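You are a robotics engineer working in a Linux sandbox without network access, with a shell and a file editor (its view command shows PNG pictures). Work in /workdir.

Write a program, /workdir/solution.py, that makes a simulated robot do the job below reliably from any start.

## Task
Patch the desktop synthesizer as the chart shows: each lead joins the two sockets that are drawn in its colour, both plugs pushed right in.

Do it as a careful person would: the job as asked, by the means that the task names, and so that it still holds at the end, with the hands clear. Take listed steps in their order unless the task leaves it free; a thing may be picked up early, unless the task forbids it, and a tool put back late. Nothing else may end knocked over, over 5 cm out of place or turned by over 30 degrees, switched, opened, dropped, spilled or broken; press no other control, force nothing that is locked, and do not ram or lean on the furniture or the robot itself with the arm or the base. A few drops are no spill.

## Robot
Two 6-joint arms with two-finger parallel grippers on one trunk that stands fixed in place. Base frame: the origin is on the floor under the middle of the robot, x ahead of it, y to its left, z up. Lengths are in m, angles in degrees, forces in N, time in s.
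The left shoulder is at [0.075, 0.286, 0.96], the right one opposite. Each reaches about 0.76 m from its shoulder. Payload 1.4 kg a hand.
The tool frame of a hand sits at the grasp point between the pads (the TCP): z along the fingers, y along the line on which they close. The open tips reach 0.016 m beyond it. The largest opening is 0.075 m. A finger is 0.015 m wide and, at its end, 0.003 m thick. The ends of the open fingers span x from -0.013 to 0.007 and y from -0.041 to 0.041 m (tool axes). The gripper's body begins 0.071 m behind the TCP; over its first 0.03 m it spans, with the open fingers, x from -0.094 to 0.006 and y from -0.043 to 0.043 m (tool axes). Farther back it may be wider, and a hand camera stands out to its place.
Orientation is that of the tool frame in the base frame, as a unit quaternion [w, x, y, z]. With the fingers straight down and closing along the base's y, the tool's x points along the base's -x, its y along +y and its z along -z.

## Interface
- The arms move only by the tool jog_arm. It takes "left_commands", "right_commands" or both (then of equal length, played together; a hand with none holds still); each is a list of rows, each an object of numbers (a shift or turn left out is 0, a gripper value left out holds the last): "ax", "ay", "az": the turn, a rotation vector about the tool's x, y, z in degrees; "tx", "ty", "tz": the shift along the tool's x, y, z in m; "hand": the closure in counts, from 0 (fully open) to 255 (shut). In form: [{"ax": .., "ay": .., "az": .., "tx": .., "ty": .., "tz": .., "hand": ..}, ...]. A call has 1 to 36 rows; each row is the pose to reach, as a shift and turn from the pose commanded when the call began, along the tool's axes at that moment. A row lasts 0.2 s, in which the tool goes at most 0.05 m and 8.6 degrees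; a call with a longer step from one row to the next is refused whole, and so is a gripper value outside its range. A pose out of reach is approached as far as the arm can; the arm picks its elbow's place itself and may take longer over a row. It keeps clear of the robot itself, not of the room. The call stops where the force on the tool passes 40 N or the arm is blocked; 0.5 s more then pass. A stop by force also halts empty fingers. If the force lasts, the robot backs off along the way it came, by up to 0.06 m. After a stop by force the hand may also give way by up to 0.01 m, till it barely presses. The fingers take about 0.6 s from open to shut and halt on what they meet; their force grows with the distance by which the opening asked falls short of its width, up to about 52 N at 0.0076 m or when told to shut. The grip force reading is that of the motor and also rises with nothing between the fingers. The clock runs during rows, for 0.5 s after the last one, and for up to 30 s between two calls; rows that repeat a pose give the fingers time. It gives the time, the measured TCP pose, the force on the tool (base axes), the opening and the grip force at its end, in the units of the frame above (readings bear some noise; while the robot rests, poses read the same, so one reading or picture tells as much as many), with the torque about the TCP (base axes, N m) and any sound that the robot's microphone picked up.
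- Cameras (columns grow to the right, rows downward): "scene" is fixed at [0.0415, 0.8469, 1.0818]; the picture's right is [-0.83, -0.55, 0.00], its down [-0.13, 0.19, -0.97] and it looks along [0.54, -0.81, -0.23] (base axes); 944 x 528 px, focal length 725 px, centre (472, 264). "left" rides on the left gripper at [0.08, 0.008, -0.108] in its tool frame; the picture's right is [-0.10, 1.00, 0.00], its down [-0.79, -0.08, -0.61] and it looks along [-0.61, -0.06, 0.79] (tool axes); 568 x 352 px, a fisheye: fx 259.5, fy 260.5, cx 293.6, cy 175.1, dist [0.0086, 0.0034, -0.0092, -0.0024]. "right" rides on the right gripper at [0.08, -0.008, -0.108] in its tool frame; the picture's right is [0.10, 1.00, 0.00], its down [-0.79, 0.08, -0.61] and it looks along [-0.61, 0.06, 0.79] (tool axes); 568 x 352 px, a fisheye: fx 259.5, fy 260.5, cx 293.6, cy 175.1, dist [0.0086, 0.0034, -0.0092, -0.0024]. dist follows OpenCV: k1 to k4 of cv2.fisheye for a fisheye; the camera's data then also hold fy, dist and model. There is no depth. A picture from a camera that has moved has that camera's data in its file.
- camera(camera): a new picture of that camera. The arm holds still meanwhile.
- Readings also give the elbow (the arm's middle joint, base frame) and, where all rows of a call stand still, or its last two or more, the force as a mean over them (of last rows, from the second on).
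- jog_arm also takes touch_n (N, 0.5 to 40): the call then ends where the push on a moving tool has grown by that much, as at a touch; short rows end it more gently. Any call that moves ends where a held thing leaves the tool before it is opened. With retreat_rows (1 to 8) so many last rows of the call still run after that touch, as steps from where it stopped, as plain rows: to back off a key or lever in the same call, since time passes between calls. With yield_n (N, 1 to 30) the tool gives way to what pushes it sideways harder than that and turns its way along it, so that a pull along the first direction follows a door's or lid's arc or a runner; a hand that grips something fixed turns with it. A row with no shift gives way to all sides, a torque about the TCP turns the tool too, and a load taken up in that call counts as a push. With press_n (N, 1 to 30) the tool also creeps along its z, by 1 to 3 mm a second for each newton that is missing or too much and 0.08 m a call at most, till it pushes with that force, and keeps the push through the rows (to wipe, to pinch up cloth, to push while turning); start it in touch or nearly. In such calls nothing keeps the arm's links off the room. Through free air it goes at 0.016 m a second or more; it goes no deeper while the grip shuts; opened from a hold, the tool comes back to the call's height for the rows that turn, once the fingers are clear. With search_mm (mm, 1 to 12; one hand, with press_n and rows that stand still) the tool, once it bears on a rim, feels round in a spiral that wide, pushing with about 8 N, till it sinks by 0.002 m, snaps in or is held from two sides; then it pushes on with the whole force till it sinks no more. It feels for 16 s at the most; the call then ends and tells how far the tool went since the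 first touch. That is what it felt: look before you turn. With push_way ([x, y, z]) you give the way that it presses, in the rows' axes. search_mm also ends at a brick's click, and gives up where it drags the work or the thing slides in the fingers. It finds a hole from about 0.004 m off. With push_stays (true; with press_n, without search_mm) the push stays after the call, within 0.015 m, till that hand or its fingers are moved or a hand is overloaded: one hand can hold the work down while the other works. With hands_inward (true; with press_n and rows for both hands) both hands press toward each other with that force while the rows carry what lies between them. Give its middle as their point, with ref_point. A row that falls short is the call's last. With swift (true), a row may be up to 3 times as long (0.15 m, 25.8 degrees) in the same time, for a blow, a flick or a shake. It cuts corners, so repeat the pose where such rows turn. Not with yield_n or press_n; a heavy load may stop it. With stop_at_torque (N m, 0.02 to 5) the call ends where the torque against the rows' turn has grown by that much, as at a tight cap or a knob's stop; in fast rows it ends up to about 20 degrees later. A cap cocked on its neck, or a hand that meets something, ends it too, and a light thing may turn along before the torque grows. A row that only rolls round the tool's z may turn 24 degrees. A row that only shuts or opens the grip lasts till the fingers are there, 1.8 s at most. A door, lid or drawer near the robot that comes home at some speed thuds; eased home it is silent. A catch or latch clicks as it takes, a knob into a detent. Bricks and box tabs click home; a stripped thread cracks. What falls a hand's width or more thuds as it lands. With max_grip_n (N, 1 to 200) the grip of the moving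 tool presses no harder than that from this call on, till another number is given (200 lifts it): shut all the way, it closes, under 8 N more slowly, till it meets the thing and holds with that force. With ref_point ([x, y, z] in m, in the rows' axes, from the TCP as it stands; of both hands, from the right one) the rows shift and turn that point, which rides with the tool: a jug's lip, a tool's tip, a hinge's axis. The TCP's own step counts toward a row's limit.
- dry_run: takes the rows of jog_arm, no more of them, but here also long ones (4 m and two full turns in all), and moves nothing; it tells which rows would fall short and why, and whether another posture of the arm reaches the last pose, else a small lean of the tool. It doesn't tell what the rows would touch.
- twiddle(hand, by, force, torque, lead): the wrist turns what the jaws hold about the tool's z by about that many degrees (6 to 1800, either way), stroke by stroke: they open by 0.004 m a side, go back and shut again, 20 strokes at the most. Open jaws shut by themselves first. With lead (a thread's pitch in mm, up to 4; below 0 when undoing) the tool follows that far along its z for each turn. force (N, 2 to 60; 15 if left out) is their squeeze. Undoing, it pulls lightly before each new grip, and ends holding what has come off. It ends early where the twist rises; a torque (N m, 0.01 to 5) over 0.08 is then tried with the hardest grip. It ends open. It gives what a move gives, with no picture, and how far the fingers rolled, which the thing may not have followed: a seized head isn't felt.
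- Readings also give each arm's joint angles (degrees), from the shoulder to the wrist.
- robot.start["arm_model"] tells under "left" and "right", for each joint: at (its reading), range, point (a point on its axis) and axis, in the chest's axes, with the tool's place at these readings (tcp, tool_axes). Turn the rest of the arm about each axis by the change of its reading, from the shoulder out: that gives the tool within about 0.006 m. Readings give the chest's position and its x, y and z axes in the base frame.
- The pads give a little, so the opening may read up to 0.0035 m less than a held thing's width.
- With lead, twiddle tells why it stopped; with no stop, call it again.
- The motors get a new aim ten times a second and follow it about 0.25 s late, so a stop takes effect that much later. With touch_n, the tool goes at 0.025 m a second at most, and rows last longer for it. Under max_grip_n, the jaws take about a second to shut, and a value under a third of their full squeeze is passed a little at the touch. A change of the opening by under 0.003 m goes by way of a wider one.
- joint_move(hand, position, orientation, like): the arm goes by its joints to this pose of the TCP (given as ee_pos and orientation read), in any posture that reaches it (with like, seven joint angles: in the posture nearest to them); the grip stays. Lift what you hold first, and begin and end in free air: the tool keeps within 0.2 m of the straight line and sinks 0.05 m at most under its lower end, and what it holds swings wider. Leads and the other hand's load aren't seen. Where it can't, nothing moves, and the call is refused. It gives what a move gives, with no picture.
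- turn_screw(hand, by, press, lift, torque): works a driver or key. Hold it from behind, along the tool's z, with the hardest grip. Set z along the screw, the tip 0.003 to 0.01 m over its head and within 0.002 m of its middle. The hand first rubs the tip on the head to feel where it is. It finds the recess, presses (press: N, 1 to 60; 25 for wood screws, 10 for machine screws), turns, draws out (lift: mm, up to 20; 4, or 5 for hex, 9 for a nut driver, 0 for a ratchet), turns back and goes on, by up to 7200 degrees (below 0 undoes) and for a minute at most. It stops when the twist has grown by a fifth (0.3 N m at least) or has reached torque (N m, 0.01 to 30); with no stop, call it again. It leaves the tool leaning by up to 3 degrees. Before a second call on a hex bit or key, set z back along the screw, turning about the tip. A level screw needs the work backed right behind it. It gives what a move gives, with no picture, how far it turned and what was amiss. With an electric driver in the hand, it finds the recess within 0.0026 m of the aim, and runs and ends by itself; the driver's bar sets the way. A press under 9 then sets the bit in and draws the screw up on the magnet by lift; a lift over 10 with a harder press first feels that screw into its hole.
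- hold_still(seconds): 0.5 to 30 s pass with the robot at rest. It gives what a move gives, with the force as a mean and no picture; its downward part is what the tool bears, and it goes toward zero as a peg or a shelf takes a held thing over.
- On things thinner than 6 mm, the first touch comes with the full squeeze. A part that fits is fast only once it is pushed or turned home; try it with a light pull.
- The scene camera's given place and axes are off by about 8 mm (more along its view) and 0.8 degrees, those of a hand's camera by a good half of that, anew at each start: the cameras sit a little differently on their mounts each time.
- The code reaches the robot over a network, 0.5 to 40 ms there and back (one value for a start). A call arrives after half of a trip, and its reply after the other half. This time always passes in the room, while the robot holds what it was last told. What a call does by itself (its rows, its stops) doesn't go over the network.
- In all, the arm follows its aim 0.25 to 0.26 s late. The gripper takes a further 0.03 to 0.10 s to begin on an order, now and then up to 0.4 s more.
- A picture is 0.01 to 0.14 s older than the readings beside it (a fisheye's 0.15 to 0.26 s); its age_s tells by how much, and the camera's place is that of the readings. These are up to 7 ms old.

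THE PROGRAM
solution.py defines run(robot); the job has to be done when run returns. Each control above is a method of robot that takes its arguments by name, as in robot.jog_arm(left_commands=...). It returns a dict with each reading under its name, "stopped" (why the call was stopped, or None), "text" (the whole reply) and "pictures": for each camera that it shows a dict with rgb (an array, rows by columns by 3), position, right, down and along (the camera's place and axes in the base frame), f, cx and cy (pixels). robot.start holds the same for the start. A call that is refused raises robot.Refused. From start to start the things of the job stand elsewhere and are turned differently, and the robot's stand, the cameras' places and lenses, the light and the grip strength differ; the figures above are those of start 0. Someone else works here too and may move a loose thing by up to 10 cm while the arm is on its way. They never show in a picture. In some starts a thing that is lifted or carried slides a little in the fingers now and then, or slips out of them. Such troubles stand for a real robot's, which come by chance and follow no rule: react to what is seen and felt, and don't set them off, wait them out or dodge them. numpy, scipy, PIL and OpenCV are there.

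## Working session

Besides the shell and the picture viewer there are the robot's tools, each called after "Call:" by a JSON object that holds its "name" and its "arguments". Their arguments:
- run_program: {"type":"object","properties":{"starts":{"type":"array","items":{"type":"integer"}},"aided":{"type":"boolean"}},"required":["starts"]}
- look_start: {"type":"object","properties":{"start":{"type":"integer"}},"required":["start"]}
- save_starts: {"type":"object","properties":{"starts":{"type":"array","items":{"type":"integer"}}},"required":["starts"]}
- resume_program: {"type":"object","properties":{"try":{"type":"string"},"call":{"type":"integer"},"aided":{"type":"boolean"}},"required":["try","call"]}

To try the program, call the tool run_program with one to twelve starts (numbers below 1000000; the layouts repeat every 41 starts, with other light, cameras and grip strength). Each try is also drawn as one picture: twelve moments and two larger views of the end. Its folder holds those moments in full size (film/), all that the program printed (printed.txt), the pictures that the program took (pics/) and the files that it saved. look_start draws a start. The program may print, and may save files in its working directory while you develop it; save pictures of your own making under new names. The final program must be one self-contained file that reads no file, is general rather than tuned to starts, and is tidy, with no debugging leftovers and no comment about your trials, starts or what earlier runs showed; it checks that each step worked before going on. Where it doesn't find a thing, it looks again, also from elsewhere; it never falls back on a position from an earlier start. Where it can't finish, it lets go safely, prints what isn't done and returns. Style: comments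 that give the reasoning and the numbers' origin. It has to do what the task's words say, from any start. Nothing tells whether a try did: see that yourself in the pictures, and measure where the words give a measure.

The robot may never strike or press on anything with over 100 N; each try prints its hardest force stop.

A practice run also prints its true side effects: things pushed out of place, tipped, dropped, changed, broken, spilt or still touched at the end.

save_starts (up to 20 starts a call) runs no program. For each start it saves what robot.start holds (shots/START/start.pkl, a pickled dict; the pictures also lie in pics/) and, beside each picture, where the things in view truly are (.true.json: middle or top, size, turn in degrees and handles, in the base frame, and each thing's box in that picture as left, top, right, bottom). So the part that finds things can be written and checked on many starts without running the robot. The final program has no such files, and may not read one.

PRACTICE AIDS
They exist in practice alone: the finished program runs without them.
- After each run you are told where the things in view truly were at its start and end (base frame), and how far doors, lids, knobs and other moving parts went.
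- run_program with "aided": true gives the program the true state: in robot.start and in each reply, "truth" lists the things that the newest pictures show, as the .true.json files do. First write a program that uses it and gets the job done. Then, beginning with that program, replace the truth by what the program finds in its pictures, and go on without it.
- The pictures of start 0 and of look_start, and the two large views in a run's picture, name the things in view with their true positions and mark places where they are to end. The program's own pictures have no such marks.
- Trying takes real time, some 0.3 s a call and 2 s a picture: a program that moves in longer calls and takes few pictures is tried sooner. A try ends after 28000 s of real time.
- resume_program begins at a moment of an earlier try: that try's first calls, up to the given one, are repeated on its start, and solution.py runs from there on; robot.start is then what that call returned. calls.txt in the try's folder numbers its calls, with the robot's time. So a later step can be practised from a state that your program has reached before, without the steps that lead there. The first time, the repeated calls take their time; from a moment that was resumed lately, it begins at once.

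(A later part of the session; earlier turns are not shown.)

```bash
cd /workdir; cat src/a_geo.py src/b_panel.py
```

```text
import contextlib
import itertools
import re

import cv2
import numpy as np

# ---------------------------------------------------------------- geometry

UP = np.array([0.0, 0.0, 1.0])
DEG = np.pi / 180


def unit(v):
    return v / (np.linalg.norm(v, axis=-1, keepdims=True) + 1e-12)


def turn(w):
    """Rotation matrix of a rotation vector (rad)."""
    return cv2.Rodrigues(np.asarray(w, float))[0]


def turn_of(R):
    """Rotation vector (rad) of a rotation matrix."""
    v = np.array([R[2, 1] - R[1, 2], R[0, 2] - R[2, 0], R[1, 0] - R[0, 1]]) / 2
    s, c = np.linalg.norm(v), (np.trace(R) - 1) / 2
    if s < 1e-6 and c < 0:
        return cv2.Rodrigues(R)[0].ravel()
    return v * (np.arctan2(s, c) / s if s > 1e-12 else 1)


def frame(columns):
    """The rotation nearest to three rounded axes."""
    u, _, v = np.linalg.svd(np.array(columns, float).T)
    return u @ v


def quat_frame(q):
    q = unit(np.array(q, float))
    return turn(unit(q[1:]) * 2 * np.arctan2(np.linalg.norm(q[1:]), q[0]))


def heading(a):
    return np.array([np.cos(a), np.sin(a), 0.0])


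def azimuth(v):
    return np.arctan2(v[1], v[0])


def wrap(a):
    return (a + np.pi) % (2 * np.pi) - np.pi


def flat(v):
    return v * np.array([1.0, 1.0, 0.0])


def meet_level(points, eye, z):
    """Where the lines from these points to the eye cross height z."""
    return points + (eye - points) * (z - points[..., 2:]) / (eye - points)[..., 2:]


def hand_frame(side, lean=0.0):
    """Fingers down, the camera toward azimuth `side`. With lean > 0 the fingers point away
    from the camera's side, which lowers the camera."""
    x = heading(side)
    return np.array([x, np.cross(-UP, x), -UP]).T @ turn([0, -lean, 0])


def sample(image, uv, fill=np.nan):
    """Image values at sub-pixel places (..., 2); `fill` outside the picture."""
    places = np.clip(uv, -99, 9999).astype(np.float32).reshape(-1, uv.shape[-2], 2)
    parts = [cv2.remap(image, places[i:i + 30000], None, cv2.INTER_LINEAR, borderValue=(fill,) * 4)
             for i in range(0, len(places), 30000)]
    return np.concatenate(parts).reshape(uv.shape[:-1] + image.shape[2:])


def peaks(rows):
    """Sub-sample place of each row's maximum, and its value."""
    rows = np.nan_to_num(rows, nan=-9.0)
    i, r = np.clip(rows.argmax(1), 1, rows.shape[1] - 2), np.arange(len(rows))
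    a, b, c = rows[r, i - 1], rows[r, i], rows[r, i + 1]
    return i + np.clip(0.5 * (a - c) / np.minimum(a - 2 * b + c, -1e-6), -1, 1), b


def robust_fit(residuals, x, prior_info, scales):
    """Gauss-Newton with a prior at x = 0; residuals beyond the (shrinking) scale lose their
    weight. Returns x and its information matrix."""
    for scale in scales:
        r = residuals(x)
        J = np.stack([(residuals(x + 1e-5 * e) - r) / 1e-5 for e in np.eye(len(x))], 1)
        w = 1 / (scale * (1 + (r / scale) ** 2)) ** 2
        info = J.T @ (J * w[:, None]) + prior_info
        x = x - np.linalg.solve(info, J.T @ (w * r) + prior_info @ x)
    return x, info


class View:
    """A picture with its lens and its camera's pose (axes R as columns, place C)."""

    def __init__(self, picture):
        self.rgb = np.asarray(picture["rgb"])
        self.f = np.array([picture["f"], picture.get("fy", picture["f"])])
        self.c = np.array([picture["cx"], picture["cy"]])
        self.dist = picture["dist"] if picture.get("model") == "fisheye" else None
        self.R = frame([picture["right"], picture["down"], picture["along"]])
        self.C = np.array(picture["position"], float)
        # The offset of 12 keeps the grain of black parts from looking like contrast.
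        self.grey = cv2.cvtColor(self.rgb, cv2.COLOR_RGB2GRAY).astype(np.float32) + 12
        self.log = np.log(self.grey)
        self.white = None                     # the camera's colour for grey
        self.hand = self.opening = None       # of the gripper that carries the camera

    def _bend(self, angle):
        k, t = self.dist, np.minimum(angle * angle, 1.8)
        return 1 + t * (k[0] + t * (k[1] + t * (k[2] + t * k[3])))

    def pixel(self, points, R=None, C=None):
        X = (points - (self.C if C is None else C)) @ (self.R if R is None else R)
        if self.dist is None:
            return self.c + self.f * X[..., :2] / np.maximum(X[..., 2:], 1e-3)
        r = np.hypot(X[..., 0], X[..., 1]) + 1e-12
        angle = np.arctan2(r, X[..., 2])
        return self.c + self.f * X[..., :2] * (angle * self._bend(angle) / r)[..., None]

    def ray(self, uv):
        m = (np.asarray(uv, float) - self.c) / self.f
        if self.dist is None:
            return unit(np.concatenate([m, np.ones_like(m[..., :1])], -1)) @ self.R.T
        angle = bent = np.linalg.norm(m, axis=-1, keepdims=True)
        for _ in range(4):
            angle = bent / self._bend(angle)
        return np.concatenate([unit(m) * np.sin(angle), np.cos(angle)], -1) @ self.R.T

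    def shows(self, points):
        """Which points lie within the picture and not behind the camera's own gripper. The
        fingers' faces toward it lie at x = 0.007 and widen by 0.7 mm for each mm from the tip."""
        uv = np.abs(self.pixel(points) - self.c)
        inside = (uv < self.c - 7).all(-1)
        if self.hand is None:
            return inside
        p, R = self.hand
        eye, far = (self.C - p) @ R, (points - p) @ R
        share = (eye[0] - 0.007) / np.maximum(eye[0] - far[..., 0], 1e-6)
        _, y, z = np.moveaxis(eye + share[..., None] * (far - eye), -1, 0)
        beside = np.abs(y) - self.opening / 2
        finger = (z < 0.02) & (beside > -0.004) & (beside < 0.02 - 0.7 * z)
        return inside & (np.linalg.norm(uv, axis=-1) < 265) & ~((share < 1) & (finger | (z < -0.04)))

    def on_level(self, uv, z):
        d = self.ray(uv)
        return self.C + d * ((z - self.C[2]) / np.minimum(d[..., 2:], -1e-3))


def ground_grid(centre, reach, cell):
    """Points of a level square round `centre`; columns run along x, rows along y."""
    steps = np.arange(-round(reach / cell), round(reach / cell) + 1) * cell
    x, y = np.meshgrid(steps, steps)
    return centre + np.stack([x, y, 0 * x], -1)


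# ---------------------------------------------------------------- the synthesizer's panel
# Panel frame: origin in the middle of its face, x to the player's right, y to the back.
# The figures are the instrument's own, measured on rectified pictures of it.

CASE = np.array([0.168, 0.085])      # half length and half depth, wooden cheeks included
CASE_HEIGHT = 0.040
FACE_X = 0.159                       # where the cream face meets the cheeks
BAND_X, BAND_Y = 0.1532, (-0.0178, 0.0347)    # the dark stripe behind the outputs
SOCKETS = np.array([[(i - 3.5) * 0.037, y, 0.0005] for y in (0.007, -0.049) for i in range(8)])


def panel_edges():
    """Points on the panel's printed edges, each with its normal toward the bright side."""
    lines = [((-0.145, BAND_Y[0]), (0.145, BAND_Y[0]), (0, -1), 30),
             ((-0.145, BAND_Y[1]), (0.145, BAND_Y[1]), (0, 1), 30),
             ((-0.150, -CASE[1]), (0.150, -CASE[1]), (0, 1), 20)]
    for s in (-1, 1):
        lines += [((s * BAND_X, -0.012), (s * BAND_X, 0.030), (s, 0), 6),
                  ((s * FACE_X, -0.078), (s * FACE_X, 0.075), (-s, 0), 12)]
    points = np.vstack([np.linspace((*a, 0), (*b, 0), n) for a, b, _, n in lines])
    normals = np.vstack([np.tile((*normal, 0.0), (n, 1)) for _, _, normal, n in lines])
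    return points, normals


EDGE_POINTS, EDGE_NORMALS = panel_edges()


class Panel:
    """Where the synthesizer stands."""

    def __init__(self, centre, yaw):
        self.centre, self.yaw, self.R = np.array(centre, float), yaw, turn(UP * yaw)
        self.table = self.centre[2] - CASE_HEIGHT

    def world(self, local):
        return self.centre + np.asarray(local) @ self.R.T

    def local(self, world):
        return (world - self.centre) @ self.R

    def gap(self, world):
        """Level distance of points from the case; negative above it."""
        d = np.abs(self.local(world)[..., :2]) - CASE
        return np.linalg.norm(np.maximum(d, 0), axis=-1) + np.minimum(d.max(-1), 0)

    def hides(self, points, eye, margin=0.0):
        """Whether the case stands between points on the table and an eye above them."""
        return self.gap(meet_level(points, eye, self.centre[2])) < margin


def search_panel(view, near, reach, yaws, count):
    """Coarse search: the view, laid flat at the panel's height, is correlated with the
    pattern of cream face, dark stripe and dark surround. Returns the best few places."""
    cell, size = 0.004, 0.2
    grid = ground_grid(near, reach + size, cell)
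    seen = sample(cv2.GaussianBlur(view.log, (0, 0), 1.2), view.pixel(grid))
    seen = np.where(np.isnan(seen), np.nanmedian(view.log), seen).astype(np.float32)
    scores = []
    for yaw in yaws:
        x, y, _ = np.moveaxis(ground_grid(np.zeros(3), size, cell) @ turn(UP * yaw), -1, 0)
        face = (abs(x) < FACE_X) & (abs(y) < CASE[1])
        band = (abs(x) < BAND_X) & (y > BAND_Y[0]) & (y < BAND_Y[1])
        knobs = (x > -0.065) & (x < 0.14) & (y > 0.055)
        used = (abs(x) < CASE[0] + 0.002) & (y < CASE[1]) & (y > -CASE[1] - 0.008) & ~knobs
        score = cv2.matchTemplate(seen, (face & ~band).astype(np.float32), cv2.TM_CCOEFF_NORMED,
                                  mask=used.astype(np.float32))
        scores.append(np.where(np.abs(np.nan_to_num(score, nan=9)) <= 1, score, -1))
    scores, half, found = np.array(scores), round(size / cell), []
    for _ in range(count):
        i, r, c = np.unravel_index(scores.argmax(), scores.shape)
        found.append(Panel(grid[r + half, c + half], yaws[i]))
        scores[:, max(r - 8, 0):r + 9, max(c - 8, 0):c + 9] = -1
    return found


def find_edges(view, pixel, reach, visible):
    """The strongest dark-to-bright step within `reach` px of each visible edge point."""
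    at = pixel(EDGE_POINTS)
    along = unit(pixel(EDGE_POINTS + np.cross(EDGE_NORMALS, UP) * 1e-3) - at)
    normal = along[:, ::-1] * [1, -1]
    normal *= np.sign(((pixel(EDGE_POINTS + EDGE_NORMALS * 1e-3) - at) * normal).sum(1))[:, None]
    steps = np.arange(-reach - 3, reach + 3.1, 0.5)
    strips = (at[:, None, None] + normal[:, None, None] * steps[:, None]
              + along[:, None, None] * np.arange(-2, 3)[:, None, None])
    profile = sample(view.grey, strips).mean(1)
    steps = steps[3:-3]
    place, _ = peaks((profile[:, 6:] - profile[:, :-6]) * (1 - 0.3 * (steps / (reach + 3)) ** 2))
    ratio = (profile[:, 6:] / profile[:, :-6])[np.arange(len(at)), np.round(place).astype(int)]
    found = np.flatnonzero((np.nan_to_num(ratio) > 1.35) & visible)
    return found, (at + normal * (steps[0] + place / 2)[:, None])[found], normal[found]


def find_holes(view, pixel, reach):
    """Open sockets: a 4 mm spot that is darker than its nut nearly all the way round."""
    ring = np.array([heading(a) for a in np.arange(12) * np.pi / 6])
    steps = np.arange(-reach, reach + 0.1, 0.5)
    shifts = np.stack(np.meshgrid(steps, steps), -1)[:, :, None]
    found, places = [], []
    for k, hole in enumerate(SOCKETS):
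        inner = sample(view.log, shifts + pixel(hole + np.vstack([ring[::2] * 0.0012, 0 * UP]))).mean(-1)
        outer = sample(view.log, shifts + pixel(hole + ring * 0.0035))
        score = np.nan_to_num(outer.mean(-1) - inner)
        at = np.unravel_index(score.argmax(), score.shape)
        inside = 0 < min(at) and max(at) < len(steps) - 1
        if inside and score[at] > 0.15 and np.sort(outer[at])[1] - inner[at] > 0.08:
            found.append(k)
            place = peaks(np.array([score[at[0]], score[:, at[1]]]))[0]
            places.append(pixel(hole) + place / 2 - reach)
    return np.array(found, int), np.reshape(places, (-1, 2))


def track_panel(view, panel, prior_cov, reaches, x=np.zeros(6)):
    """Fits the camera's pose to the panel's edges and holes, from the correction x on (turn
    about the camera, shift; world axes). Returns the correction, its information, and the share
    of the visible panel that agrees with it; None for that share if too little is visible."""
    def projection(x):
        R, C = turn(x[:3]) @ view.R, view.C + x[3:]
        return lambda local: view.pixel(panel.world(local), R, C)

    def residuals(x):
        pixel = projection(x)
        return np.r_[((pixel(EDGE_POINTS[edges]) - edge_at) * normals).sum(1),
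                     (pixel(SOCKETS[holes]) - hole_at).ravel()]

    prior_info = np.linalg.inv(prior_cov)
    visible = view.shows(view.C + (panel.world(EDGE_POINTS) - view.C - x[3:]) @ turn(x[:3]))
    if visible.sum() < 18:
        return x, prior_info, None
    holes, hole_at = np.zeros(0, int), np.zeros((0, 2))
    for reach in reaches:
        edges, edge_at, normals = find_edges(view, projection(x), reach, visible)
        if reach <= 5:
            holes, hole_at = find_holes(view, projection(x), reach)
        x, info = robust_fit(residuals, x, prior_info, [max(0.6, reach / k) for k in (1.5, 2.5, 4, 6)])
    fits = np.abs(residuals(x)) < 0.8
    edges, holes = edges[fits[:len(edges)]], fits[len(edges):].reshape(-1, 2).all(1).sum()
    # The long edges also fit a panel that is shifted along them, so the ends count apart. A few
    # points alone tell nothing against it, since a cable may hide them.
    groups = [EDGE_NORMALS[:, axis] != 0 for axis in (0, 1)]
    view.counts = [(int(g[edges].sum()), int((g & visible).sum())) for g in groups], int(holes)
    counts = [(g[edges].sum() + holes, (g & visible).sum()) for g in groups]
    return x, info, min(max((agree + 1) / (shown + 2), 0.5 * (shown < 5)) for agree, shown in counts)


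def find_panel(view, near, reach, yaws, heights=(0.0,)):
    """The panel as this view alone places it, within `reach` of `near`; or None."""
    prior, best = np.diag([2 * DEG] * 2 + [3 * DEG] + [0.015] * 3) ** 2, (0.7, None)
    for height in heights:
        for panel in search_panel(view, near + UP * height, reach, yaws, 1 + int(reach / 0.07)):
            x, _, share = track_panel(view, panel, prior, (18, 9, 4, 2.5))
            if share is not None and share > best[0]:
                best = (share, Panel(view.C + (panel.centre - view.C - x[3:]) @ turn(x[:3]), panel.yaw - x[2]))
    return best[1]
```

```bash
cd /workdir; cat src/c_arm.py
```

```text
# ---------------------------------------------------------------- an arm

OPEN = 0.075
FINGER_CORNER = np.array([[0.0065, -0.039, 0.015], [0.0065, 0.039, 0.015]])   # open tips, as seen
# A joint trails its command by about this much (friction over stiffness), shoulder to wrist.
PLAY = np.array([0.33, 0.58, 0.45, 0.36, 0.42, 0.42]) * DEG
STIFFNESS = np.array([80.0, 80, 80, 10, 10, 10])      # N m per radian of a joint's lag
# Calibration state: steady joint offsets, backlash, camera mount (turn, shift), base shift.
OFFSETS, BACKLASH, MOUNT_TURN, MOUNT_SHIFT, BASE = (slice(*s) for s in
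                                                    ((0, 6), (6, 12), (12, 15), (15, 18), (18, 21)))
BACKLASH_SIGMA = 0.25 * DEG
UNCALIBRATED = np.diag(np.r_[[2 * DEG] * 6, [BACKLASH_SIGMA] * 6, [0.5 * DEG] * 3, [0.004] * 3, [0.012] * 3] ** 2)


class Trouble(Exception):
    """A step did not work out; the caller looks again and tries anew."""


class Arm:
    """One arm with its hand camera.

    The readings come from the motors and are off by degrees, so every picture that shows the
    panel updates a Kalman filter of the joints' offsets and the camera's mount. All poses
    that this class takes and gives are true ones, in the frame in which the panel was found."""

    def __init__(self, robot, name):
        self.robot, self.name = robot, name
        start = robot.start
        model = start["arm_model"][name]
        chest, axes = np.array(start["chest position"]), frame(start["chest axes"])
        self.moving = [i for i, (low, high) in enumerate(model["range"]) if high > low]
        self.q0 = np.array(model["at"])[self.moving] * DEG
        self.limits = np.array(model["range"])[self.moving] * DEG
        self.points = np.array(model["point"])[self.moving] @ axes.T + chest
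        self.axes = unit(np.array(model["axis"])[self.moving] @ axes.T)
        self.p0, self.R0 = axes @ model["tcp"] + chest, axes @ frame(model["tool_axes"])
        self.x = np.zeros(21)
        self.cov = UNCALIBRATED.copy()
        self.q, self.white, self.heard = self.q0, None, ""
        self.take(start)
        self.aim = self.q.copy()          # the joint angles last commanded
        camera = View(start["pictures"][name])
        p, R = self.forward(self.q)[:2]
        self.mount = R.T @ camera.R, R.T @ (camera.C - p)

    # -- kinematics

    def forward(self, q):
        """TCP place and frame at joint angles q, with the joints' axes and points."""
        R, t, axes, points = np.eye(3), np.zeros(3), [], []
        for axis, point, angle in zip(self.axes, self.points, q - self.q0):
            axes.append(R @ axis)
            points.append(R @ point + t)
            R = R @ turn(axis * angle)
            t = points[-1] - R @ point
        return R @ self.p0 + t, R @ self.R0, np.array(axes), np.array(points)

    def inverse(self, p, R, q):
        for _ in range(30):
            p1, R1, axes, points = self.forward(q)
            error = np.r_[p - p1, turn_of(R @ R1.T)]
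            if np.abs(error).max() < 1e-5:
                return q
            J = np.vstack([np.cross(axes, p1 - points).T, axes.T])
            step = np.linalg.solve(J.T @ J + 1e-6 * np.eye(6), J.T @ error)
            q = q + step * min(1, 0.5 / np.abs(step).max())
        return None

    def pose(self, q=None):
        p, R = self.forward((self.q if q is None else q) + self.x[OFFSETS] + self.x[BACKLASH])[:2]
        return p + self.x[BASE], R

    def jacobian(self, point, q=None):
        """How a point of the hand (tool frame) shifts and turns with each joint."""
        p, R, axes, points = self.forward((self.q if q is None else q) + self.x[OFFSETS])
        return np.vstack([np.cross(axes, p + R @ point - points).T, axes.T])

    def joints_for(self, p, R, margin=3 * DEG, near=None):
        """The readings at which the hand truly has this pose, or None if out of reach."""
        if near is None:      # an elbow-up posture that faces the place
            swing = azimuth(p - self.points[0])
            roll = wrap(azimuth(R[:, 0] - R[:, 2] * R[2, 0]) - swing - np.pi)
            near = np.array([swing * self.axes[0, 2], 0.7, 1.4, 0.9, np.pi / 2,
                             np.clip(roll * np.sign(self.axes[5, 2]), -2, 2)])
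        offset = self.x[OFFSETS] + self.x[BACKLASH]
        q = self.inverse(p - self.x[BASE], R, near + offset)
        if q is None:
            return None
        q = q - offset
        # A nearly straight elbow swings widely for small moves, and its friction reads as force.
        inside = (q > self.limits[:, 0] + margin).all() and (q < self.limits[:, 1] - margin).all()
        return q if inside and q[2] > 18 * DEG + 3 * margin else None

    def reach(self, p, R):
        """The same for a pose close to the present one, which has to be in reach."""
        q = self.joints_for(p, R, 0, self.q)
        if q is None:
            raise Trouble("the %s arm cannot reach %s" % (self.name, np.round(p, 3)))
        return q

    # -- readings and calibration

    def take(self, reply, loaded=False):
        name = self.name
        angles = np.array(reply[name + "_joint angles"])[self.moving] * DEG
        q = self.inverse(np.array(reply[name + "_ee_pos"]), quat_frame(reply[name + "_orientation"]), angles)
        q = angles if q is None else q
        # What is known of a joint's backlash fades as the joint travels or its load changes.
        keep = np.ones(21)
        keep[BACKLASH] = np.exp(-np.abs(q - self.q) / (4 * DEG) - 0.3 * loaded)
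        self.x, self.cov = self.x * keep, self.cov * np.outer(keep, keep)
        self.cov += np.diag((1 - keep ** 2) * BACKLASH_SIGMA ** 2)
        self.q, self.opening = q, reply[name + "_opening"]
        self.force = np.array(reply[name + "_force"])

    def place_camera(self, view):
        """Sets the view's pose from the calibration; returns its Jacobian in the state."""
        p, R, axes, points = self.forward(self.q + self.x[OFFSETS] + self.x[BACKLASH])
        C = p + R @ (self.mount[1] + self.x[MOUNT_SHIFT])
        view.R, view.C = R @ turn(self.x[MOUNT_TURN]) @ self.mount[0], C + self.x[BASE]
        view.hand, view.opening = (p + self.x[BASE], R), self.opening
        H = np.zeros((6, 21))
        H[:, OFFSETS] = H[:, BACKLASH] = np.vstack([axes.T, np.cross(axes, C - points).T])
        H[:3, MOUNT_TURN], H[3:, MOUNT_SHIFT], H[3:, BASE] = R, R, np.eye(3)
        return H

    def register(self, view, panel, seen=None):
        """Calibrates on the panel, beginning where find_panel has `seen` it. Returns whether the
        view agrees with the panel's place, or None if it shows too little of it."""
        H = self.place_camera(view)
        cov = H @ self.cov @ H.T
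        if seen is None:
            x, info, share = track_panel(view, panel, cov, (9, 4, 2.5))
        else:
            x = np.r_[UP * wrap(panel.yaw - seen.yaw), panel.world(seen.local(view.C)) - view.C]
            x, info, share = track_panel(view, panel, cov, (18, 9, 4, 2.5), x)
        if share is None or share < (0.4 if seen is None else 0.6):      # cables hide some edges
            return None if share is None else False
        gain = self.cov @ H.T @ np.linalg.inv(cov)
        self.x = self.x + gain @ x
        self.cov = self.cov - gain @ (cov - np.linalg.inv(info)) @ gain.T
        self.place_camera(view)
        return True

    def doubt(self, lasting):
        """Widens the calibration's spread: of all of it, or of what holds near this posture only."""
        if lasting:
            self.cov += UNCALIBRATED / 4
        else:
            self.cov[BACKLASH, BACKLASH] += np.eye(6) * DEG ** 2

    def picture(self):
        reply = self.robot.camera(camera=self.name)
        self.heard += reply["text"]
        view = View(reply["pictures"][self.name])
        view.white = self.white
        self.place_camera(view)
        return view

    def register_fingers(self, views):
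        """Calibrates the mount on the open fingertips. They stay dark in every view while the
        background changes, so the brightest of the views shows them cleanly."""
        view, bright = views[0], np.max([v.grey for v in views], 0)

        def expected(x):
            R, C = turn(x[MOUNT_TURN]) @ self.mount[0], self.mount[1] + x[MOUNT_SHIFT]
            return view.pixel(FINGER_CORNER, R, C).ravel()

        seen = [finger_corner(bright, uv) for uv in expected(self.x).reshape(2, 2)]
        if any(s is None for s in seen):
            return False
        H = np.stack([(expected(self.x + 1e-5 * e) - expected(self.x)) / 1e-5 for e in np.eye(21)], 1)
        error, spread = np.ravel(seen) - expected(self.x), H @ self.cov @ H.T + 0.5 ** 2 * np.eye(4)
        if error @ np.linalg.solve(spread, error) > 40:
            return False
        gain = self.cov @ H.T @ np.linalg.inv(spread)
        self.x, self.cov = self.x + gain @ error, self.cov - gain @ H @ self.cov
        return True

    # -- motion

    def commands(self, path, opening=None):
        """Joint readings as rows: shifts and turns from the pose last commanded."""
        p0, R0 = self.forward(self.aim)[:2]
        rows, turned = [], np.zeros(3)
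        for q in path:
            p, R = self.forward(q)[:2]
            before, turned = turned, turn_of(R0.T @ R)
            if np.linalg.norm(turned - before) > np.pi:      # it goes on past half a turn
                turned = turned - 2 * np.pi * unit(turned)
            values = np.r_[(p - p0) @ R0, turned / DEG].tolist()
            rows.append(dict(zip(("tx", "ty", "tz", "ax", "ay", "az"), values)))
            if opening is not None:
                rows[-1]["hand"] = int(round(255 * (1 - opening / OPEN)))
        return {self.name + "_commands": rows}

    def play(self, path, opening=None, pressing=False, **options):
        """Commands a list of joint readings as rows; long steps are split to fit a row. An arm
        that is `pressing` may be stopped as blocked, which only ends the press."""
        rows, last = [], self.aim
        for q in path:
            (p0, R0), (p1, R1) = self.forward(last)[:2], self.forward(q)[:2]
            n = int(max(np.linalg.norm(p1 - p0) / 0.036, np.linalg.norm(turn_of(R0.T @ R1)) / (6.5 * DEG),
                        np.abs(q - last).max() / (8 * DEG))) + 1
            rows += list(np.linspace(last, q, n + 1)[1:])
            last = q
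        while rows:
            # In a long call, the rows' turns would grow faster than the hand's.
            count = 1 + sum(np.abs(q - self.aim).max() < 110 * DEG for q in rows[:35])
            part, rows = [self.aim] + rows[:count], rows[count:]
            try:
                reply = self.robot.jog_arm(**self.commands(part[1:], opening), **options)
            except self.robot.Refused as why:
                raise Trouble("a move of the %s arm was refused: %s" % (self.name, why)) from None
            self.take(reply, pressing)
            self.heard += reply["text"]
            self.aim, missed = part[-1], 0.0
            short = re.search(r"out of reach.*?row (\d+).*?short by ([\d.]+) m", reply["text"])
            if short:      # the call has ended on the way to that row
                a, b = part[int(short[1]) - 1], part[int(short[1])]
                step = np.linalg.norm(self.forward(b)[0] - self.forward(a)[0])
                self.aim = b + (a - b) * min(float(short[2]) / (step + 1e-6), 1)
                missed = np.linalg.norm(self.forward(part[-1])[0] - self.forward(self.q)[0])
            if reply["stopped"]:
                self.aim = self.q.copy()
            if reply["stopped"] or missed > 0.02:
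                if pressing:
                    return
                raise Trouble("the %s arm was stopped: %s" % (self.name, reply["stopped"] or "out of reach"))

    def line(self, q, p, R, step):
        """Joint readings along the straight way from q to a pose. The hand turns as it would
        if the joints went evenly, which keeps the wrist within its range."""
        goal = self.joints_for(p, R, 1.2 * DEG)
        if goal is None:
            raise Trouble("the %s arm cannot reach %s" % (self.name, np.round(p, 3)))
        p0 = self.pose(q)[0]
        n = int(max(np.linalg.norm(p - p0) / step, np.abs(goal - q).max() / (7 * DEG))) + 1
        path = []
        for a in np.arange(1, n + 1) / n:
            even = q + a * (goal - q)
            straight = self.joints_for(p0 + a * (p - p0), self.pose(even)[1], 1.2 * DEG, even)
            path.append(even if straight is None else straight)
        return path

    def path(self, poses, step):
        """Joint commands straight through the poses (place, frame), `step` metres a row. Each
        joint's command leads it by its play, so that it comes to rest at the goal."""
        path = [self.q]
        for p, R in poses:
            path += self.line(path[-1], p, R, step)
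        return [q + PLAY * np.clip((q - before) / (0.15 * DEG), -1, 1) for before, q in zip(path, path[1:])]

    def allows(self, *poses, then=()):
        """Whether the way through these poses, and `then` these joint commands, are in reach and
        keep off the robot itself."""
        try:
            path = self.path(poses, 0.06)
            path = path[::-1][::len(path) // 30 + 1][::-1] + list(then)
            return "fall short" not in self.robot.dry_run(**self.commands(path))["text"]
        except (Trouble, self.robot.Refused):
            return False

    def move(self, *poses, opening=None, step=0.03, free=True):
        if not poses:
            return
        path = self.path(poses, step)
        self.play(path + path[-1:] * (2 if len(path) > 2 else 1), opening)
        if free:
            # The robot does not tell its command. What is missed in free air is partly chance
            # and partly an error in the command as it is reckoned here.
            missed = self.reach(*poses[-1]) - self.q
            self.aim = self.q + np.clip(self.aim - self.q - 0.35 * missed, -2.5 * PLAY, 2.5 * PLAY)

    def holds_plug(self):
        """A plug's body reads 10 mm wide in a firm grip; the cable or nothing read far less."""
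        return 0.008 < self.opening < 0.013

    def grip(self, opening, force=200):
        self.play([self.aim] * 2, opening, pressing=True, max_grip_n=force)


def finger_corner(grey, uv):
    """The top end of a dark finger within some 20 px of uv, or None."""
    zoom, x0, y0 = 6, int(uv[0]) - 24, int(uv[1]) - 22
    patch = cv2.resize(grey[y0:y0 + 48, x0:x0 + 48], None, fx=zoom, fy=zoom, interpolation=cv2.INTER_CUBIC)
    dark, bright = np.percentile(patch, 4), np.percentile(patch[:30 * zoom], 35)
    _, labels, stats, _ = cv2.connectedComponentsWithStats((patch < (dark + bright) / 2).astype(np.uint8))
    top, height = stats[:, cv2.CC_STAT_TOP], stats[:, cv2.CC_STAT_HEIGHT]
    fingers = 1 + np.flatnonzero(((top + height == len(patch)) & (top > 0) & (height > 6 * zoom))[1:])
    if bright < 1.6 * dark or len(fingers) != 1:
        return None
    columns = np.flatnonzero(labels[top[fingers[0]] + 3 * zoom] == fingers[0])
    if not 3 * zoom < len(columns) < 11 * zoom:
        return None
    return np.array([x0 + (columns.mean() + 0.5) / zoom - 0.5, y0 + top[fingers[0]] / zoom - 0.5])
```

```bash
cd /workdir; cat src/d_sight.py
```

```text
# ---------------------------------------------------------------- colours, the chart, plugs

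# Hues of the five plastics once the grey table is taken as white. They scatter by about 4
# degrees; wood and the orange things on the table lie near 22, between red and yellow.
HUES = {"red": 2, "yellow": 48, "green": 129, "blue": 224, "purple": 265}


def table_white(views, panel):
    """The camera's colour for grey: that of the table just before and beside the case."""
    grid = panel.world(ground_grid(-UP * CASE_HEIGHT, 0.24, 0.005)).reshape(-1, 3)
    grid = grid[(np.abs(panel.gap(grid) - 0.04) < 0.02) & (panel.local(grid)[:, 1] < 0)]
    seen = np.vstack([sample(v.rgb.astype(np.float32), v.pixel(grid), 0) for v in views])
    seen = seen[seen.sum(1) > 0.6 * np.percentile(seen.sum(1), 90)]
    return np.median(seen, 0)


def balanced(view, blur=0.6):
    """The picture, smoothed, with the table as white."""
    return cv2.GaussianBlur(view.rgb.astype(np.float32), (0, 0), blur) / view.white.astype(np.float32)


def chroma(rgb, colour):
    """Colourfulness as a complex number; this plastic's hue lies along the real axis."""
    r, g, b = np.moveaxis(rgb, -1, 0)
    return ((r - (g + b) / 2) + 0.866j * (g - b)) / (rgb.max(-1) + 0.1) * np.exp(-1j * HUES[colour] * DEG)


def coverage(view, colour):
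    """For each pixel, how surely (0 to 1) it shows this plastic. The plastics' saturation is
    0.35 to 0.65, that of the cream panel under 0.15."""
    c = chroma(balanced(view), colour)
    near_hue = np.clip((17 * DEG + 0.015 / (np.abs(c) + 0.01) - np.abs(np.angle(c))) / (8 * DEG), 0, 1)
    return (np.clip((c.real - 0.12) / 0.24, 0, 1) * near_hue).astype(np.float32)


def thick_places(cover, least):
    """Coloured spots at least `least` px in radius that stand free: (places, radii), widest first."""
    depth = cv2.distanceTransform((cover > 0.45).astype(np.uint8), cv2.DIST_L2, 5)
    depth = cv2.GaussianBlur(depth, (0, 0), 0.8)
    rows, columns = np.nonzero((depth >= least) & (depth >= cv2.dilate(depth, np.ones((9, 9)))))
    places, radii = np.stack([columns, rows], 1).astype(float), depth[rows, columns]
    free = [np.mean(around(cover, at, 2 * r + 3)) < 0.4 for at, r in zip(places, radii)]
    order = [i for i in np.argsort(-radii) if free[i]][:60]
    return places[order], radii[order]


def around(image, at, radius):
    angles = np.arange(24) * np.pi / 12
    return sample(image, at + radius * np.stack([np.cos(angles), np.sin(angles)], 1), 0)


def chart_link(view, colour, near):
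    """A colour's two discs on the chart: one on the dark stripe, one lower down on the light
    paper, and a line between them, within 0.35 m of `near`. Returns their pixels, or None."""
    tint = chroma(balanced(view), colour).real.astype(np.float32)
    places, radii = thick_places(coverage(view, colour), 1.8)
    close = np.linalg.norm(np.cross(view.ray(places), near - view.C), axis=1) < 0.35
    places, radii = places[close], radii[close]
    rings = [np.median(around(view.grey, at, 2 * r + 3)) for at, r in zip(places, radii)]
    ground = np.array(rings) / view.white.mean()      # the paper is about as light as the table
    rise = view.ray(places)[:, 2]
    best = (0, None)
    for i, j in itertools.permutations(range(len(places)), 2):
        size, length = min(radii[i], radii[j]), np.linalg.norm(places[i] - places[j])
        if (ground[j] > max(0.7, 1.5 * ground[i]) and rise[i] > rise[j] and 4 < length / size < 35
                and max(radii[i], radii[j]) < 1.7 * size):
            way = np.linspace(places[i], places[j], 30)
            across = unit(places[j] - places[i])[::-1] * [1, -1]
            line = np.max([sample(tint, way + k * across, 0) for k in (-1, 0, 1)], 0)
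            aside = np.max([sample(tint, way + k * (size + 4) * across, 0) for k in (-1, 1)], 0)
            stands_out = np.mean(line - aside > 0.06)
            if stands_out > 0.7 and size * stands_out > best[0]:
                best = (size * stands_out, places[[i, j]])
    return best[1]


def read_chart(view, panel):
    """Which sockets each colour joins: {colour: (output, input)}, or None if not legible.

    The discs lie on the chart's grid of two rows by eight. Every way of numbering them is
    tried; the right one fits a square-angled grid whose dark stripe ends beside the outer
    columns."""
    links = [chart_link(view, colour, panel.world([0, 0.25, 0.08])) for colour in HUES]
    if any(link is None for link in links):
        return None
    pixels = np.array(links).transpose(1, 0, 2)
    rays = view.ray(pixels)
    ahead = unit(rays.sum((0, 1)))
    right = unit(np.cross(ahead, UP))
    axes = np.array([right, np.cross(ahead, right), ahead])
    seen = rays @ axes.T
    seen = seen[..., :2] / seen[..., 2:]
    rank = np.argsort(np.argsort(seen[..., 0]))
    # The stripe ends 0.62 columns beyond the outer sockets: points on both sides of both ends.
    ends = np.array([[[(3.5 + s * (4.12 + d), row, 1) for row in np.linspace(-0.3, 0.3, 7)]
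                      for d in (-0.17, 0.13)] for s in (-1, 1)])
    best = (0.3, None)
    for outputs, inputs in itertools.product(itertools.combinations(range(8), 5), repeat=2):
        columns = np.array([np.array(outputs)[rank[0]], np.array(inputs)[rank[1]]])
        grid = np.stack([columns, np.repeat([[0], [1]], 5, 1), np.ones((2, 5))], -1).reshape(-1, 3)
        H = cv2.findHomography(grid[:, :2], seen.reshape(-1, 2))[0]
        if H is None:
            continue
        H = axes.T @ H
        miss = np.abs(view.pixel(view.C + grid @ H.T) - pixels.reshape(-1, 2)).max()
        if miss < 3 and abs(unit(H[:, 0]) @ unit(H[:, 1])) < 0.3:
            tone = np.median(sample(view.log, view.pixel(view.C + ends @ H.T)), -1)
            step = np.nansum(tone[:, 1] - tone[:, 0])
            if step > best[0]:
                best = (step, columns)
    if best[1] is None:
        return None
    return {colour: (int(back), 8 + int(front)) for colour, (back, front) in zip(HUES, best[1].T)}


# A plug along its axis, from the middle of its 52 mm: the pin's tip, and the front and rear of
# the 11 mm body. Behind that, a taper of 10 mm leads to the cable.
TIP, FRONT, REAR, RADIUS = 0.026, 0.012, -0.016, 0.0055
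PIN = TIP - FRONT


def plug_pattern():
    """Test points just inside and outside a plug's outline: (along the axis, across it, toward
    the front rim's far side; in m) and their weights, + where it is coloured, - where not."""
    rows = []
    for s in (-1, 1):
        for along in range(-14, 11, 4):
            rows += [(along, 4.2 * s, 0, 1), (along, 6.9 * s, 0, -1)]
        rows += [(10.5, 3 * s, 4.4, 3), (13.5, 3 * s, 4.4, -3), (18, 3 * s, 4.4, -1.5), (23, 2 * s, 0, -1),
                 (5, 1.5 * s, 0, 1), (-8, 1.5 * s, 0, 1), (-20, 2.6 * s, 0, 1), (-21, 5.6 * s, 0, -1),
                 (-26, 4.4 * s, 0, -1), (-27, 0.3 * s, 0, 1.5), (-32, 4.8 * s, 0, -1)]
    rows = np.array(rows, float)
    return rows[:, :3] * 1e-3, rows[:, 3] / rows[rows[:, 3] > 0, 3].sum()


PLUG_POINTS, PLUG_WEIGHTS = plug_pattern()


def fine_outline():
    """Pairs of test points astride those parts of a plug's outline that tell its length, and that
    also show between the fingers; their weights, and which of them belong to the pin."""
    rows = []
    for s in (-1, 1):
        rows += [(11.9, s * 5.3 * np.sin(a), 5.3 * np.cos(a), 0.8, 0, 1.5) for a in (0.2, 0.5, 0.8)]
        rows += [(-16 - d, s * (4.2 - 0.19 * d), 0, 0, s * 0.55, 1) for d in (2, 4, 6, 7.5, 8.5)]
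        rows += [(-15.7, s * 4.9, -1.5, -1, 0, 1), (-25.3, s * 2.3, -0.8, -1.2, 0, 3)]
        rows += [(-28, s * 1.6, 0, 0, s * 0.55, 1)]
        rows += [(d, s * 1.75, 0, 0, s * 0.7, 0.6) for d in (19, 22)] + [(26.4, s * 0.5, 0, 1, 0, 1.5)]
    rows = np.array(rows, float)
    points, step = rows[:, :3] * 1e-3, np.c_[rows[:, 3:5], 0 * rows[:, 0]] * 1e-3
    return np.vstack([points - step, points + step]), rows[:, 5] / rows[:, 5].sum(), rows[:, 0] > 12


OUTLINE, OUTLINE_WEIGHTS, ON_PIN = fine_outline()


def outline_points(view, pattern, centres, axes):
    """Where a pattern's test points lie for plugs at these poses."""
    sight = unit(centres - view.C)
    across = unit(np.cross(axes, sight))
    rim = np.cross(across, axes) * -np.sign((axes * sight).sum(-1, keepdims=True))
    return centres[:, None] + pattern @ np.stack([axes, across, rim], 1)


def plug_match(view, cover, centres, axes):
    """How well plugs at these poses fit the coloured area: 1 for a perfect fit."""
    return sample(cover, view.pixel(outline_points(view, PLUG_POINTS, centres, axes)), 0) @ PLUG_WEIGHTS


def darkness_image(views):
    """Every plastic is dark in at least one of red, green and blue. Of several views from the
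    same hand, the brightest shows what it holds against the clearest ground."""
    image = np.max([(v.rgb / v.white).min(-1) for v in views], 0)
    return cv2.GaussianBlur(image.astype(np.float32), (0, 0), 0.5)


def outline_match(view, image, centres, axes):
    """The mean step in brightness across the outline; the shiny pin's may go either way."""
    inner, outer = np.split(sample(image, view.pixel(outline_points(view, OUTLINE, centres, axes)), 0), 2, axis=1)
    return np.where(ON_PIN, np.abs(outer - inner), outer - inner) @ OUTLINE_WEIGHTS


def climb(score, x, steps, rounds=7):
    """Pattern search for the maximum of a function that scores many rows of parameters at once."""
    offsets = np.array(list(itertools.product((-1, 0, 1), repeat=len(x))))
    for _ in range(rounds):
        for _ in range(4):
            values = score(x + offsets * steps)
            x = x + offsets[values.argmax()] * steps
            if values.max() <= values[len(values) // 2]:
                break
        steps = np.multiply(steps, 0.6)
    return x, float(values.max())


class Plug:
    """A plug that lies somewhere: its middle, the way its pin points, and how well it matched."""

    def __init__(self, centre, axis, score):
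        self.centre, self.axis, self.score = centre, axis, score


def fit_plug(view, cover, image, uv, level, known):
    """The plug that best fits the coloured spot at uv, and lies with its axis near this level."""
    at, sight = view.on_level(uv, level), view.ray(uv) / -view.ray(uv)[2]

    def poses(x):
        # The cable may hold a plug's rear up; the plug then rests on its pin's tip.
        ahead, dip = x[:, 2], np.abs(x[:, 3])
        axes = np.stack([np.cos(ahead) * np.cos(dip), np.sin(ahead) * np.cos(dip), -np.sin(dip)], 1)
        rise = np.maximum(FRONT * np.sin(dip), TIP * np.sin(dip) - 0.004)
        return at + x[:, :2] @ np.eye(3)[:2] - rise[:, None] * sight, axes

    def coarse(x):
        return plug_match(view, cover, *poses(x)) - 0.15 * np.abs(x[:, 3])

    def fine(x):
        return outline_match(view, image, *poses(x)) + 0.5 * plug_match(view, cover, *poses(x))

    tries = np.array([(*(heading(a)[:2] * s), a, 0) for a in np.arange(36) * 10 * DEG
                      for s in np.arange(-0.01, 0.0161, 0.002)])
    values, fits = coarse(tries), []
    # Where its rear is in shadow or hidden, it fits nearly as well turned about. Then the way
    # counts that a clear view has shown before.
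    for way in (1, -1):
        first = np.where(way * np.cos(tries[:, 2] - tries[values.argmax(), 2]) > 0, values, -1).argmax()
        x, value = climb(coarse, tries[first], [0.001, 0.001, 4 * DEG, 8 * DEG])
        rank = value
        if value > 0.5 and np.linalg.norm(at - view.C) < 0.22:      # so near, the outline's length tells the dip
            slid = np.array([(*(x[:2] + heading(x[2])[:2] * s), x[2], dip)
                             for s in np.arange(-0.006, 0.0061, 0.0005) for dip in np.arange(0, 46, 3) * DEG])
            x, rank = climb(fine, slid[fine(slid).argmax()], [0.0004, 0.0004, 2 * DEG, 2 * DEG], 4)
        centres, axes = poses(x[None])
        if any(p.score > 0.8 and np.linalg.norm(p.centre - at) < 0.03 and p.axis @ axes[0] > 0.6 for p in known):
            rank += 0.2
        fits.append((rank * (value > 0.5), Plug(centres[0], axes[0], value)))
    return max(fits, key=lambda fit: fit[0])[1]


def on_open_table(view, panel, points):
    """Against the panel and behind it, loops of cable and the chart's marks would mislead."""
    x, y, _ = np.moveaxis(panel.local(points), -1, 0)
    return ~panel.hides(points, view.C) & ((abs(x) > CASE[0]) | (y < -CASE[1]))


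def find_plugs(view, panel, colour, standing, known):
    """The plugs of a colour that lie on the table, best first. `standing` names sockets in which
    a plug of this colour stands, and `known` are the plugs as last seen."""
    level = panel.table + RADIUS
    # A gleam may take the colour from one facet of the body, which is 4 mm wide.
    facet = 2 * round(0.002 * view.f[0] / np.linalg.norm(view.on_level(view.c, level) - view.C)) + 1
    disc = cv2.getStructuringElement(cv2.MORPH_ELLIPSE, (facet, facet))
    cover = cv2.morphologyEx(coverage(view, colour), cv2.MORPH_CLOSE, disc)
    image = 0.4 * np.log(darkness_image([view]) + 0.08)      # so that edges in shadow count as much
    for k in standing:
        foot, top = view.pixel(panel.world(SOCKETS[k] + [0 * UP, UP * 0.04]))
        width = 0.02 * view.f[0] / np.linalg.norm(panel.world(SOCKETS[k]) - view.C)
        cv2.line(cover, tuple(foot.astype(int)), tuple(top.astype(int)), 0, int(width) + 1)
    found = []
    for uv, radius in zip(*thick_places(cover, 1.6)):
        at = view.on_level(uv, level)
        distance = np.linalg.norm(at - view.C)
        if not on_open_table(view, panel, at):
            continue
        fitted = any(np.linalg.norm(at - plug.centre) < 0.022 and plug.score > 0.85 for plug in found)
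        if not fitted and distance < 0.6 and 0.0028 < radius * distance / view.f[0] < 0.008:
            found.append(fit_plug(view, cover, image, uv, level, known))
    found.sort(key=lambda plug: -plug.score)
    return [plug for i, plug in enumerate(found) if plug.score > 0.53
            and all(np.linalg.norm(flat(plug.centre - better.centre)) > 0.022 for better in found[:i])]


def find_cable(view, panel, colour, standing, known):
    """Straight stretches of a lead's cable, 2 cm from other leads and 4 cm from the case; each is
    given as the plug that the same grip would take. Those near a plug come first, or near the case,
    which may hide one."""
    def seen(hue):
        rows, columns = np.nonzero(coverage(view, hue) > 0.5)
        points = view.on_level(np.c_[columns, rows], panel.table + 0.002)
        return points[(np.linalg.norm(points - view.C, axis=1) < 0.45) & on_open_table(view, panel, points)]

    points, others = seen(colour), np.vstack([seen(hue) for hue in HUES if hue != colour])
    plugs, found = find_plugs(view, panel, colour, standing, []), []
    for at in np.unique(np.round(points / 0.006), axis=0) * 0.006:
        near = points[np.linalg.norm(flat(points - at), axis=1) < 0.018]
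        middle = near.mean(0)
        (_, across, along), axes = np.linalg.eigh((near - middle).T @ (near - middle) / len(near))
        room = np.linalg.norm(others - middle, axis=1).min(initial=panel.gap(middle) / 2)
        if along > 0.008 ** 2 and across < 0.003 ** 2 and room > 0.02:
            before = min(known, key=lambda stretch: np.linalg.norm(stretch.centre - middle), default=None)
            axis = axes[:, 2] * np.sign(axes[:, 2] @ (before.axis if before else -middle))
            end = min([np.linalg.norm(plug.centre - middle) for plug in plugs] + [panel.gap(middle) + 0.03])
            found.append(Plug(np.r_[(middle + 0.01 * axis)[:2], panel.table + RADIUS], axis, -end))
    return sorted(found, key=lambda stretch: -stretch.score)


def stands_in(view, panel, k, colour):
    """Whether the view shows a plug of this colour upright in socket k, be it only half in. A
    cable that crosses an empty socket fits up to 0.2."""
    places = ground_grid(SOCKETS[k] + UP * FRONT, 0.002, 0.001).reshape(-1, 3)
    centres = panel.world(np.vstack([places + UP * raised for raised in (0, 0.004, 0.008)]))
    return plug_match(view, coverage(view, colour), centres, 0 * centres - UP).max() > 0.3


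def rim_gap(view, panel, k, colour):
    """How far above socket k the rim of its plug stands, or None if that is hidden. Along five
    lines down the plug's side, it is where the colour ends; good to 0.4 mm from near by."""
    mouth, heights = panel.world(SOCKETS[k]), np.arange(-28, 49) * 0.00025
    side = np.array([heading(azimuth(view.C - mouth) + a * DEG) for a in (-45, -25, 0, 25, 45)])
    rgb = sample(balanced(view), view.pixel(mouth + 0.0052 * side[:, None] + UP * heights[:, None]), 0)
    c = chroma(rgb, colour)
    # The cream face outshines the plug's edge, unless the step in brightness counts too.
    tone = c.real * (rgb.max(-1) + 0.1) - 0.3 * rgb.min(-1)
    at = np.clip(peaks(tone[:, 12:] - tone[:, :-12])[0] + 6, 10, len(heights) - 11)
    above, below = (c[np.arange(5), np.round(at).astype(int) + step] for step in (10, -10))
    clear = (above.real > 0.17) & (np.abs(np.angle(above)) < 25 * DEG) & (np.abs(below) < 0.2)
    return heights[0] + 0.00025 * np.median(at[clear]) if view.on_panel and clear.sum() >= 3 else None


def held_axis(held):
    """A held plug is (x, y, z) of its middle in the tool frame, its angle from the tool's z
    toward x, and its skew toward y."""
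    angle, skew = held[..., 3], held[..., 4]
    return np.stack([np.sin(angle) * np.cos(skew), np.sin(skew), np.cos(angle) * np.cos(skew)], -1)


def held_tip(held):
    return held[..., :3] + TIP * held_axis(held)


def find_held_plug(views, guess, spread):
    """The plug between the fingers, and how well it matches. In their shadow its colour is lost,
    so its outline is used. The camera looks along the gap between the pads: the distance shows
    only in the plug's width and the angle in its length, hence the pull toward the guess."""
    image, (p, R) = darkness_image(views), views[-1].hand
    sight = unit(guess[:3] - (views[-1].C - p) @ R)
    axes = np.array([np.cross([0, 1, 0], sight), [0, 1, 0], sight])

    def pose(x):
        return guess + np.c_[x[:, :3] @ axes, x[:, 3:]]

    def match(held):
        return outline_match(views[-1], image, p + held[:, :3] @ R.T, held_axis(held) @ R.T)

    def score(x):
        return match(pose(x)) - 0.004 * (((pose(x) - guess) / spread) ** 2).sum(1)

    tries = np.array(list(itertools.product(np.arange(-15, 16) * 0.0007, np.arange(-2, 3) * 0.0005,
                                            np.arange(-2, 3) * 0.005, np.arange(-20, 21, 4) * DEG,
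                                            np.arange(-1, 2) * 2.5 * DEG)))
    starts = tries[np.argsort(-score(tries))[:200:25]]
    x, _ = max((climb(score, x, [0.0004, 0.0003, 0.002, 2 * DEG, 1 * DEG], 4) for x in starts), key=lambda r: r[1])
    return pose(x[None])[0], float(match(pose(x[None]))[0])


class TableMap:
    """What the hand cameras last saw on the table's level: bare table, a lead, or something else."""
    CELL, BARE, OTHER = 0.005, len(HUES), len(HUES) + 1

    def __init__(self, panel):
        self.points = ground_grid(np.array([0.45, 0.15, panel.table]), 0.6, self.CELL)
        self.label = np.full(self.points.shape[:2], self.OTHER)

    def update(self, view, panel):
        uv, steep = view.pixel(self.points), unit(view.C - self.points)[..., 2] > 0.45
        seen = view.shows(self.points) & steep & ~panel.hides(self.points, view.C, 0.008)
        rgb = sample(balanced(view, 1.5), uv, 0)
        # The floor is brown, and darker than the table even where that lies in the arm's shadow.
        bare = (rgb.mean(-1) > 0.45) & (np.ptp(rgb, axis=-1) < 0.17 * rgb.max(-1))
        label = np.where(bare, self.BARE, self.OTHER)
        for i, colour in enumerate(HUES):
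            lead = cv2.dilate((coverage(view, colour) > 0.4).astype(np.float32), np.ones((7, 7)))
            label[sample(lead, uv, 0) > 0] = i
        self.label[seen] = label[seen]

    def room(self, panel, colour=None):
        """A function: how far points lie from the table's edge, the case, the chart and other
        things. With a colour, also from the leads of all other colours."""
        # Leads and specks of shadow are narrow; the floor, which may look yellow, is not.
        free = cv2.morphologyEx((self.label == self.BARE).astype(np.uint8), cv2.MORPH_CLOSE, np.ones((7, 7))) > 0
        if colour:
            free &= (self.label >= self.BARE) | (self.label == list(HUES).index(colour))
        local = panel.local(self.points)
        chart = (local[..., 1] > CASE[1]) & (np.abs(local[..., 0]) < 0.26)
        free &= (panel.gap(self.points) > 0) & ~chart
        distance = cv2.distanceTransform(free.astype(np.uint8), cv2.DIST_L2, 5) * self.CELL
        return lambda points: sample(distance, (points - self.points[0, 0])[..., :2] / self.CELL, 0)
```

```bash
cd /workdir; f=runs/062_start48/printed.txt; grep -n "@ins$" $f | tail -22 | cut -c1-90; grep -n "inspect" $f | cut -c1-100; sed -n 1,30p dev/zs.py
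```

```text
382:#765      l188 17/25 46/58 h5 yel [-2.  -0.4 21.2] tilt 0 lean 32 z 794 @ins
386:#772      l190 17/25 44/58 h5 yel [-2.3 -0.4 21.1] tilt 0 lean 32 z 794 @ins
390:#778      l192 33/36 70/80 h5  @ins
409:#818      l203 30/32 49/60 h5 yel [-3.9 -0.8 19.4] tilt 2 lean 27 z 865 @ins
410:#820      l204 29/32 51/61 h6 yel [-3.6 -0.1 20. ] tilt 1 lean 26 z 842 @ins
412:#823      l205 28/32 54/69 h6 yel [-3.3 -0.6 20.2] tilt 3 lean 28 z 819 @ins
413:#825      l206 29/32 55/69 h6 yel [-3.5 -0.4 19.3] tilt 3 lean 28 z 808 @ins
415:#827      l207 28/31 45/61 h6 yel [-3.7 -0.2 19.4] tilt 3 lean 28 z 810 @ins
417:#829      l208 27/31 48/63 h5 yel [-3.6 -0.6 20. ] tilt 3 lean 28 z 800 @ins
420:#833      l209 26/31 45/62 h5 yel [-3.9  0.1 19.6] tilt 1 lean 29 z 794 @ins
424:#840      l211 26/31 44/61 h3 yel [-3.1  0.2 18.9] tilt 0 lean 28 z 794 @ins
428:#846      l213 32/34 46/60 h5  @ins
430:#849      l214 25/26 61/71 h4 pur [37.3 21.  76.7] tilt 0 lean 25 z 794 @ins
431:#851      l215 27/33 62/77 h5 red [ 32.3 -28.4  82.1] tilt 0 lean 25 z 794 @ins
432:#853      l216 27/30 59/71 h5 gre [27.2 15.4 81.2] tilt 0 lean 25 z 794 @ins
433:#855      l217 16/18 45/54 h3 blu [31.3  4.9 80.5] tilt 1 lean 25 z 794 @ins
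434:#857      l218 31/34 64/78 h5 yel [21.  -4.7 83.2] tilt 0 lean 25 z 794 @ins
479:#915      l239 24/25 58/71 h4 pur [35.6 22.8 77. ] tilt 0 lean 25 z 794 @ins
480:#917      l240 29/33 63/77 h6 red [ 32.6 -29.   81.3] tilt 0 lean 25 z 794 @ins
481:#919      l241 28/30 58/71 h5 gre [27.5 15.6 80.7] tilt 0 lean 25 z 794 @ins
482:#921      l242 16/18 46/53 h4 blu [31.8  4.8 79.9] tilt 1 lean 25 z 794 @ins
483:#923      l243 33/35 65/78 h5 yel [22.6 -4.4 84.4] tilt 0 lean 25 z 794 @ins
429:#847 inspect
445:   inspect {10: 'red', 0: 'purple', 8: 'purple', 4: 'green', 6: 'blue', 13: 'blue', 14: 'yellow'
478:#913 inspect
494:   inspect {10: 'red', 0: 'purple', 8: 'purple', 4: 'green', 6: 'blue', 13: 'blue', 14: 'yellow'
from hv import *
# zs.py RUN socket ncols scale l12 ...: zoom on a socket
E=entries([sys.argv[1]],None); k=int(sys.argv[2]); n=int(sys.argv[3]); z=float(sys.argv[4]); ims=[]
for w in sys.argv[5:]:
    for e in E:
        if e['tag'][0][0]+str(e['tag'][1])==w:
            v=view_of(e); P=Panel(*e['panel']); c=v.pixel(P.world(SOCKETS[k]+UP*.008)); im=cv2.getRectSubPix(v.rgb[:,:,::-1].copy(),(80,80),tuple(map(float,c)))
            im=cv2.resize((255*(im/255.)**.6).astype(np.uint8),None,fx=z,fy=z,interpolation=cv2.INTER_CUBIC)
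            cv2.putText(im,w,(4,16),0,.55,(0,255,255),1); ims.append(im)
sheet(ims,n,'/workdir/tmp/a.png')
```

```bash
cd /workdir/dev; python3 zs.py 062_start48 11 5 2.5 l214 l215 l216 l217 l218; cp ../tmp/a.png ../tmp/b.png; python3 zs.py 062_start48 1 5 2.5 l214 l215 l216 l217 l218; python3 -c "
import cv2,numpy as np
a=cv2.imread('../tmp/a.png');b=cv2.imread('../tmp/b.png');cv2.imwrite('../tmp/a.png',np.vstack([b,a]))"
```

```text
(no output)
```

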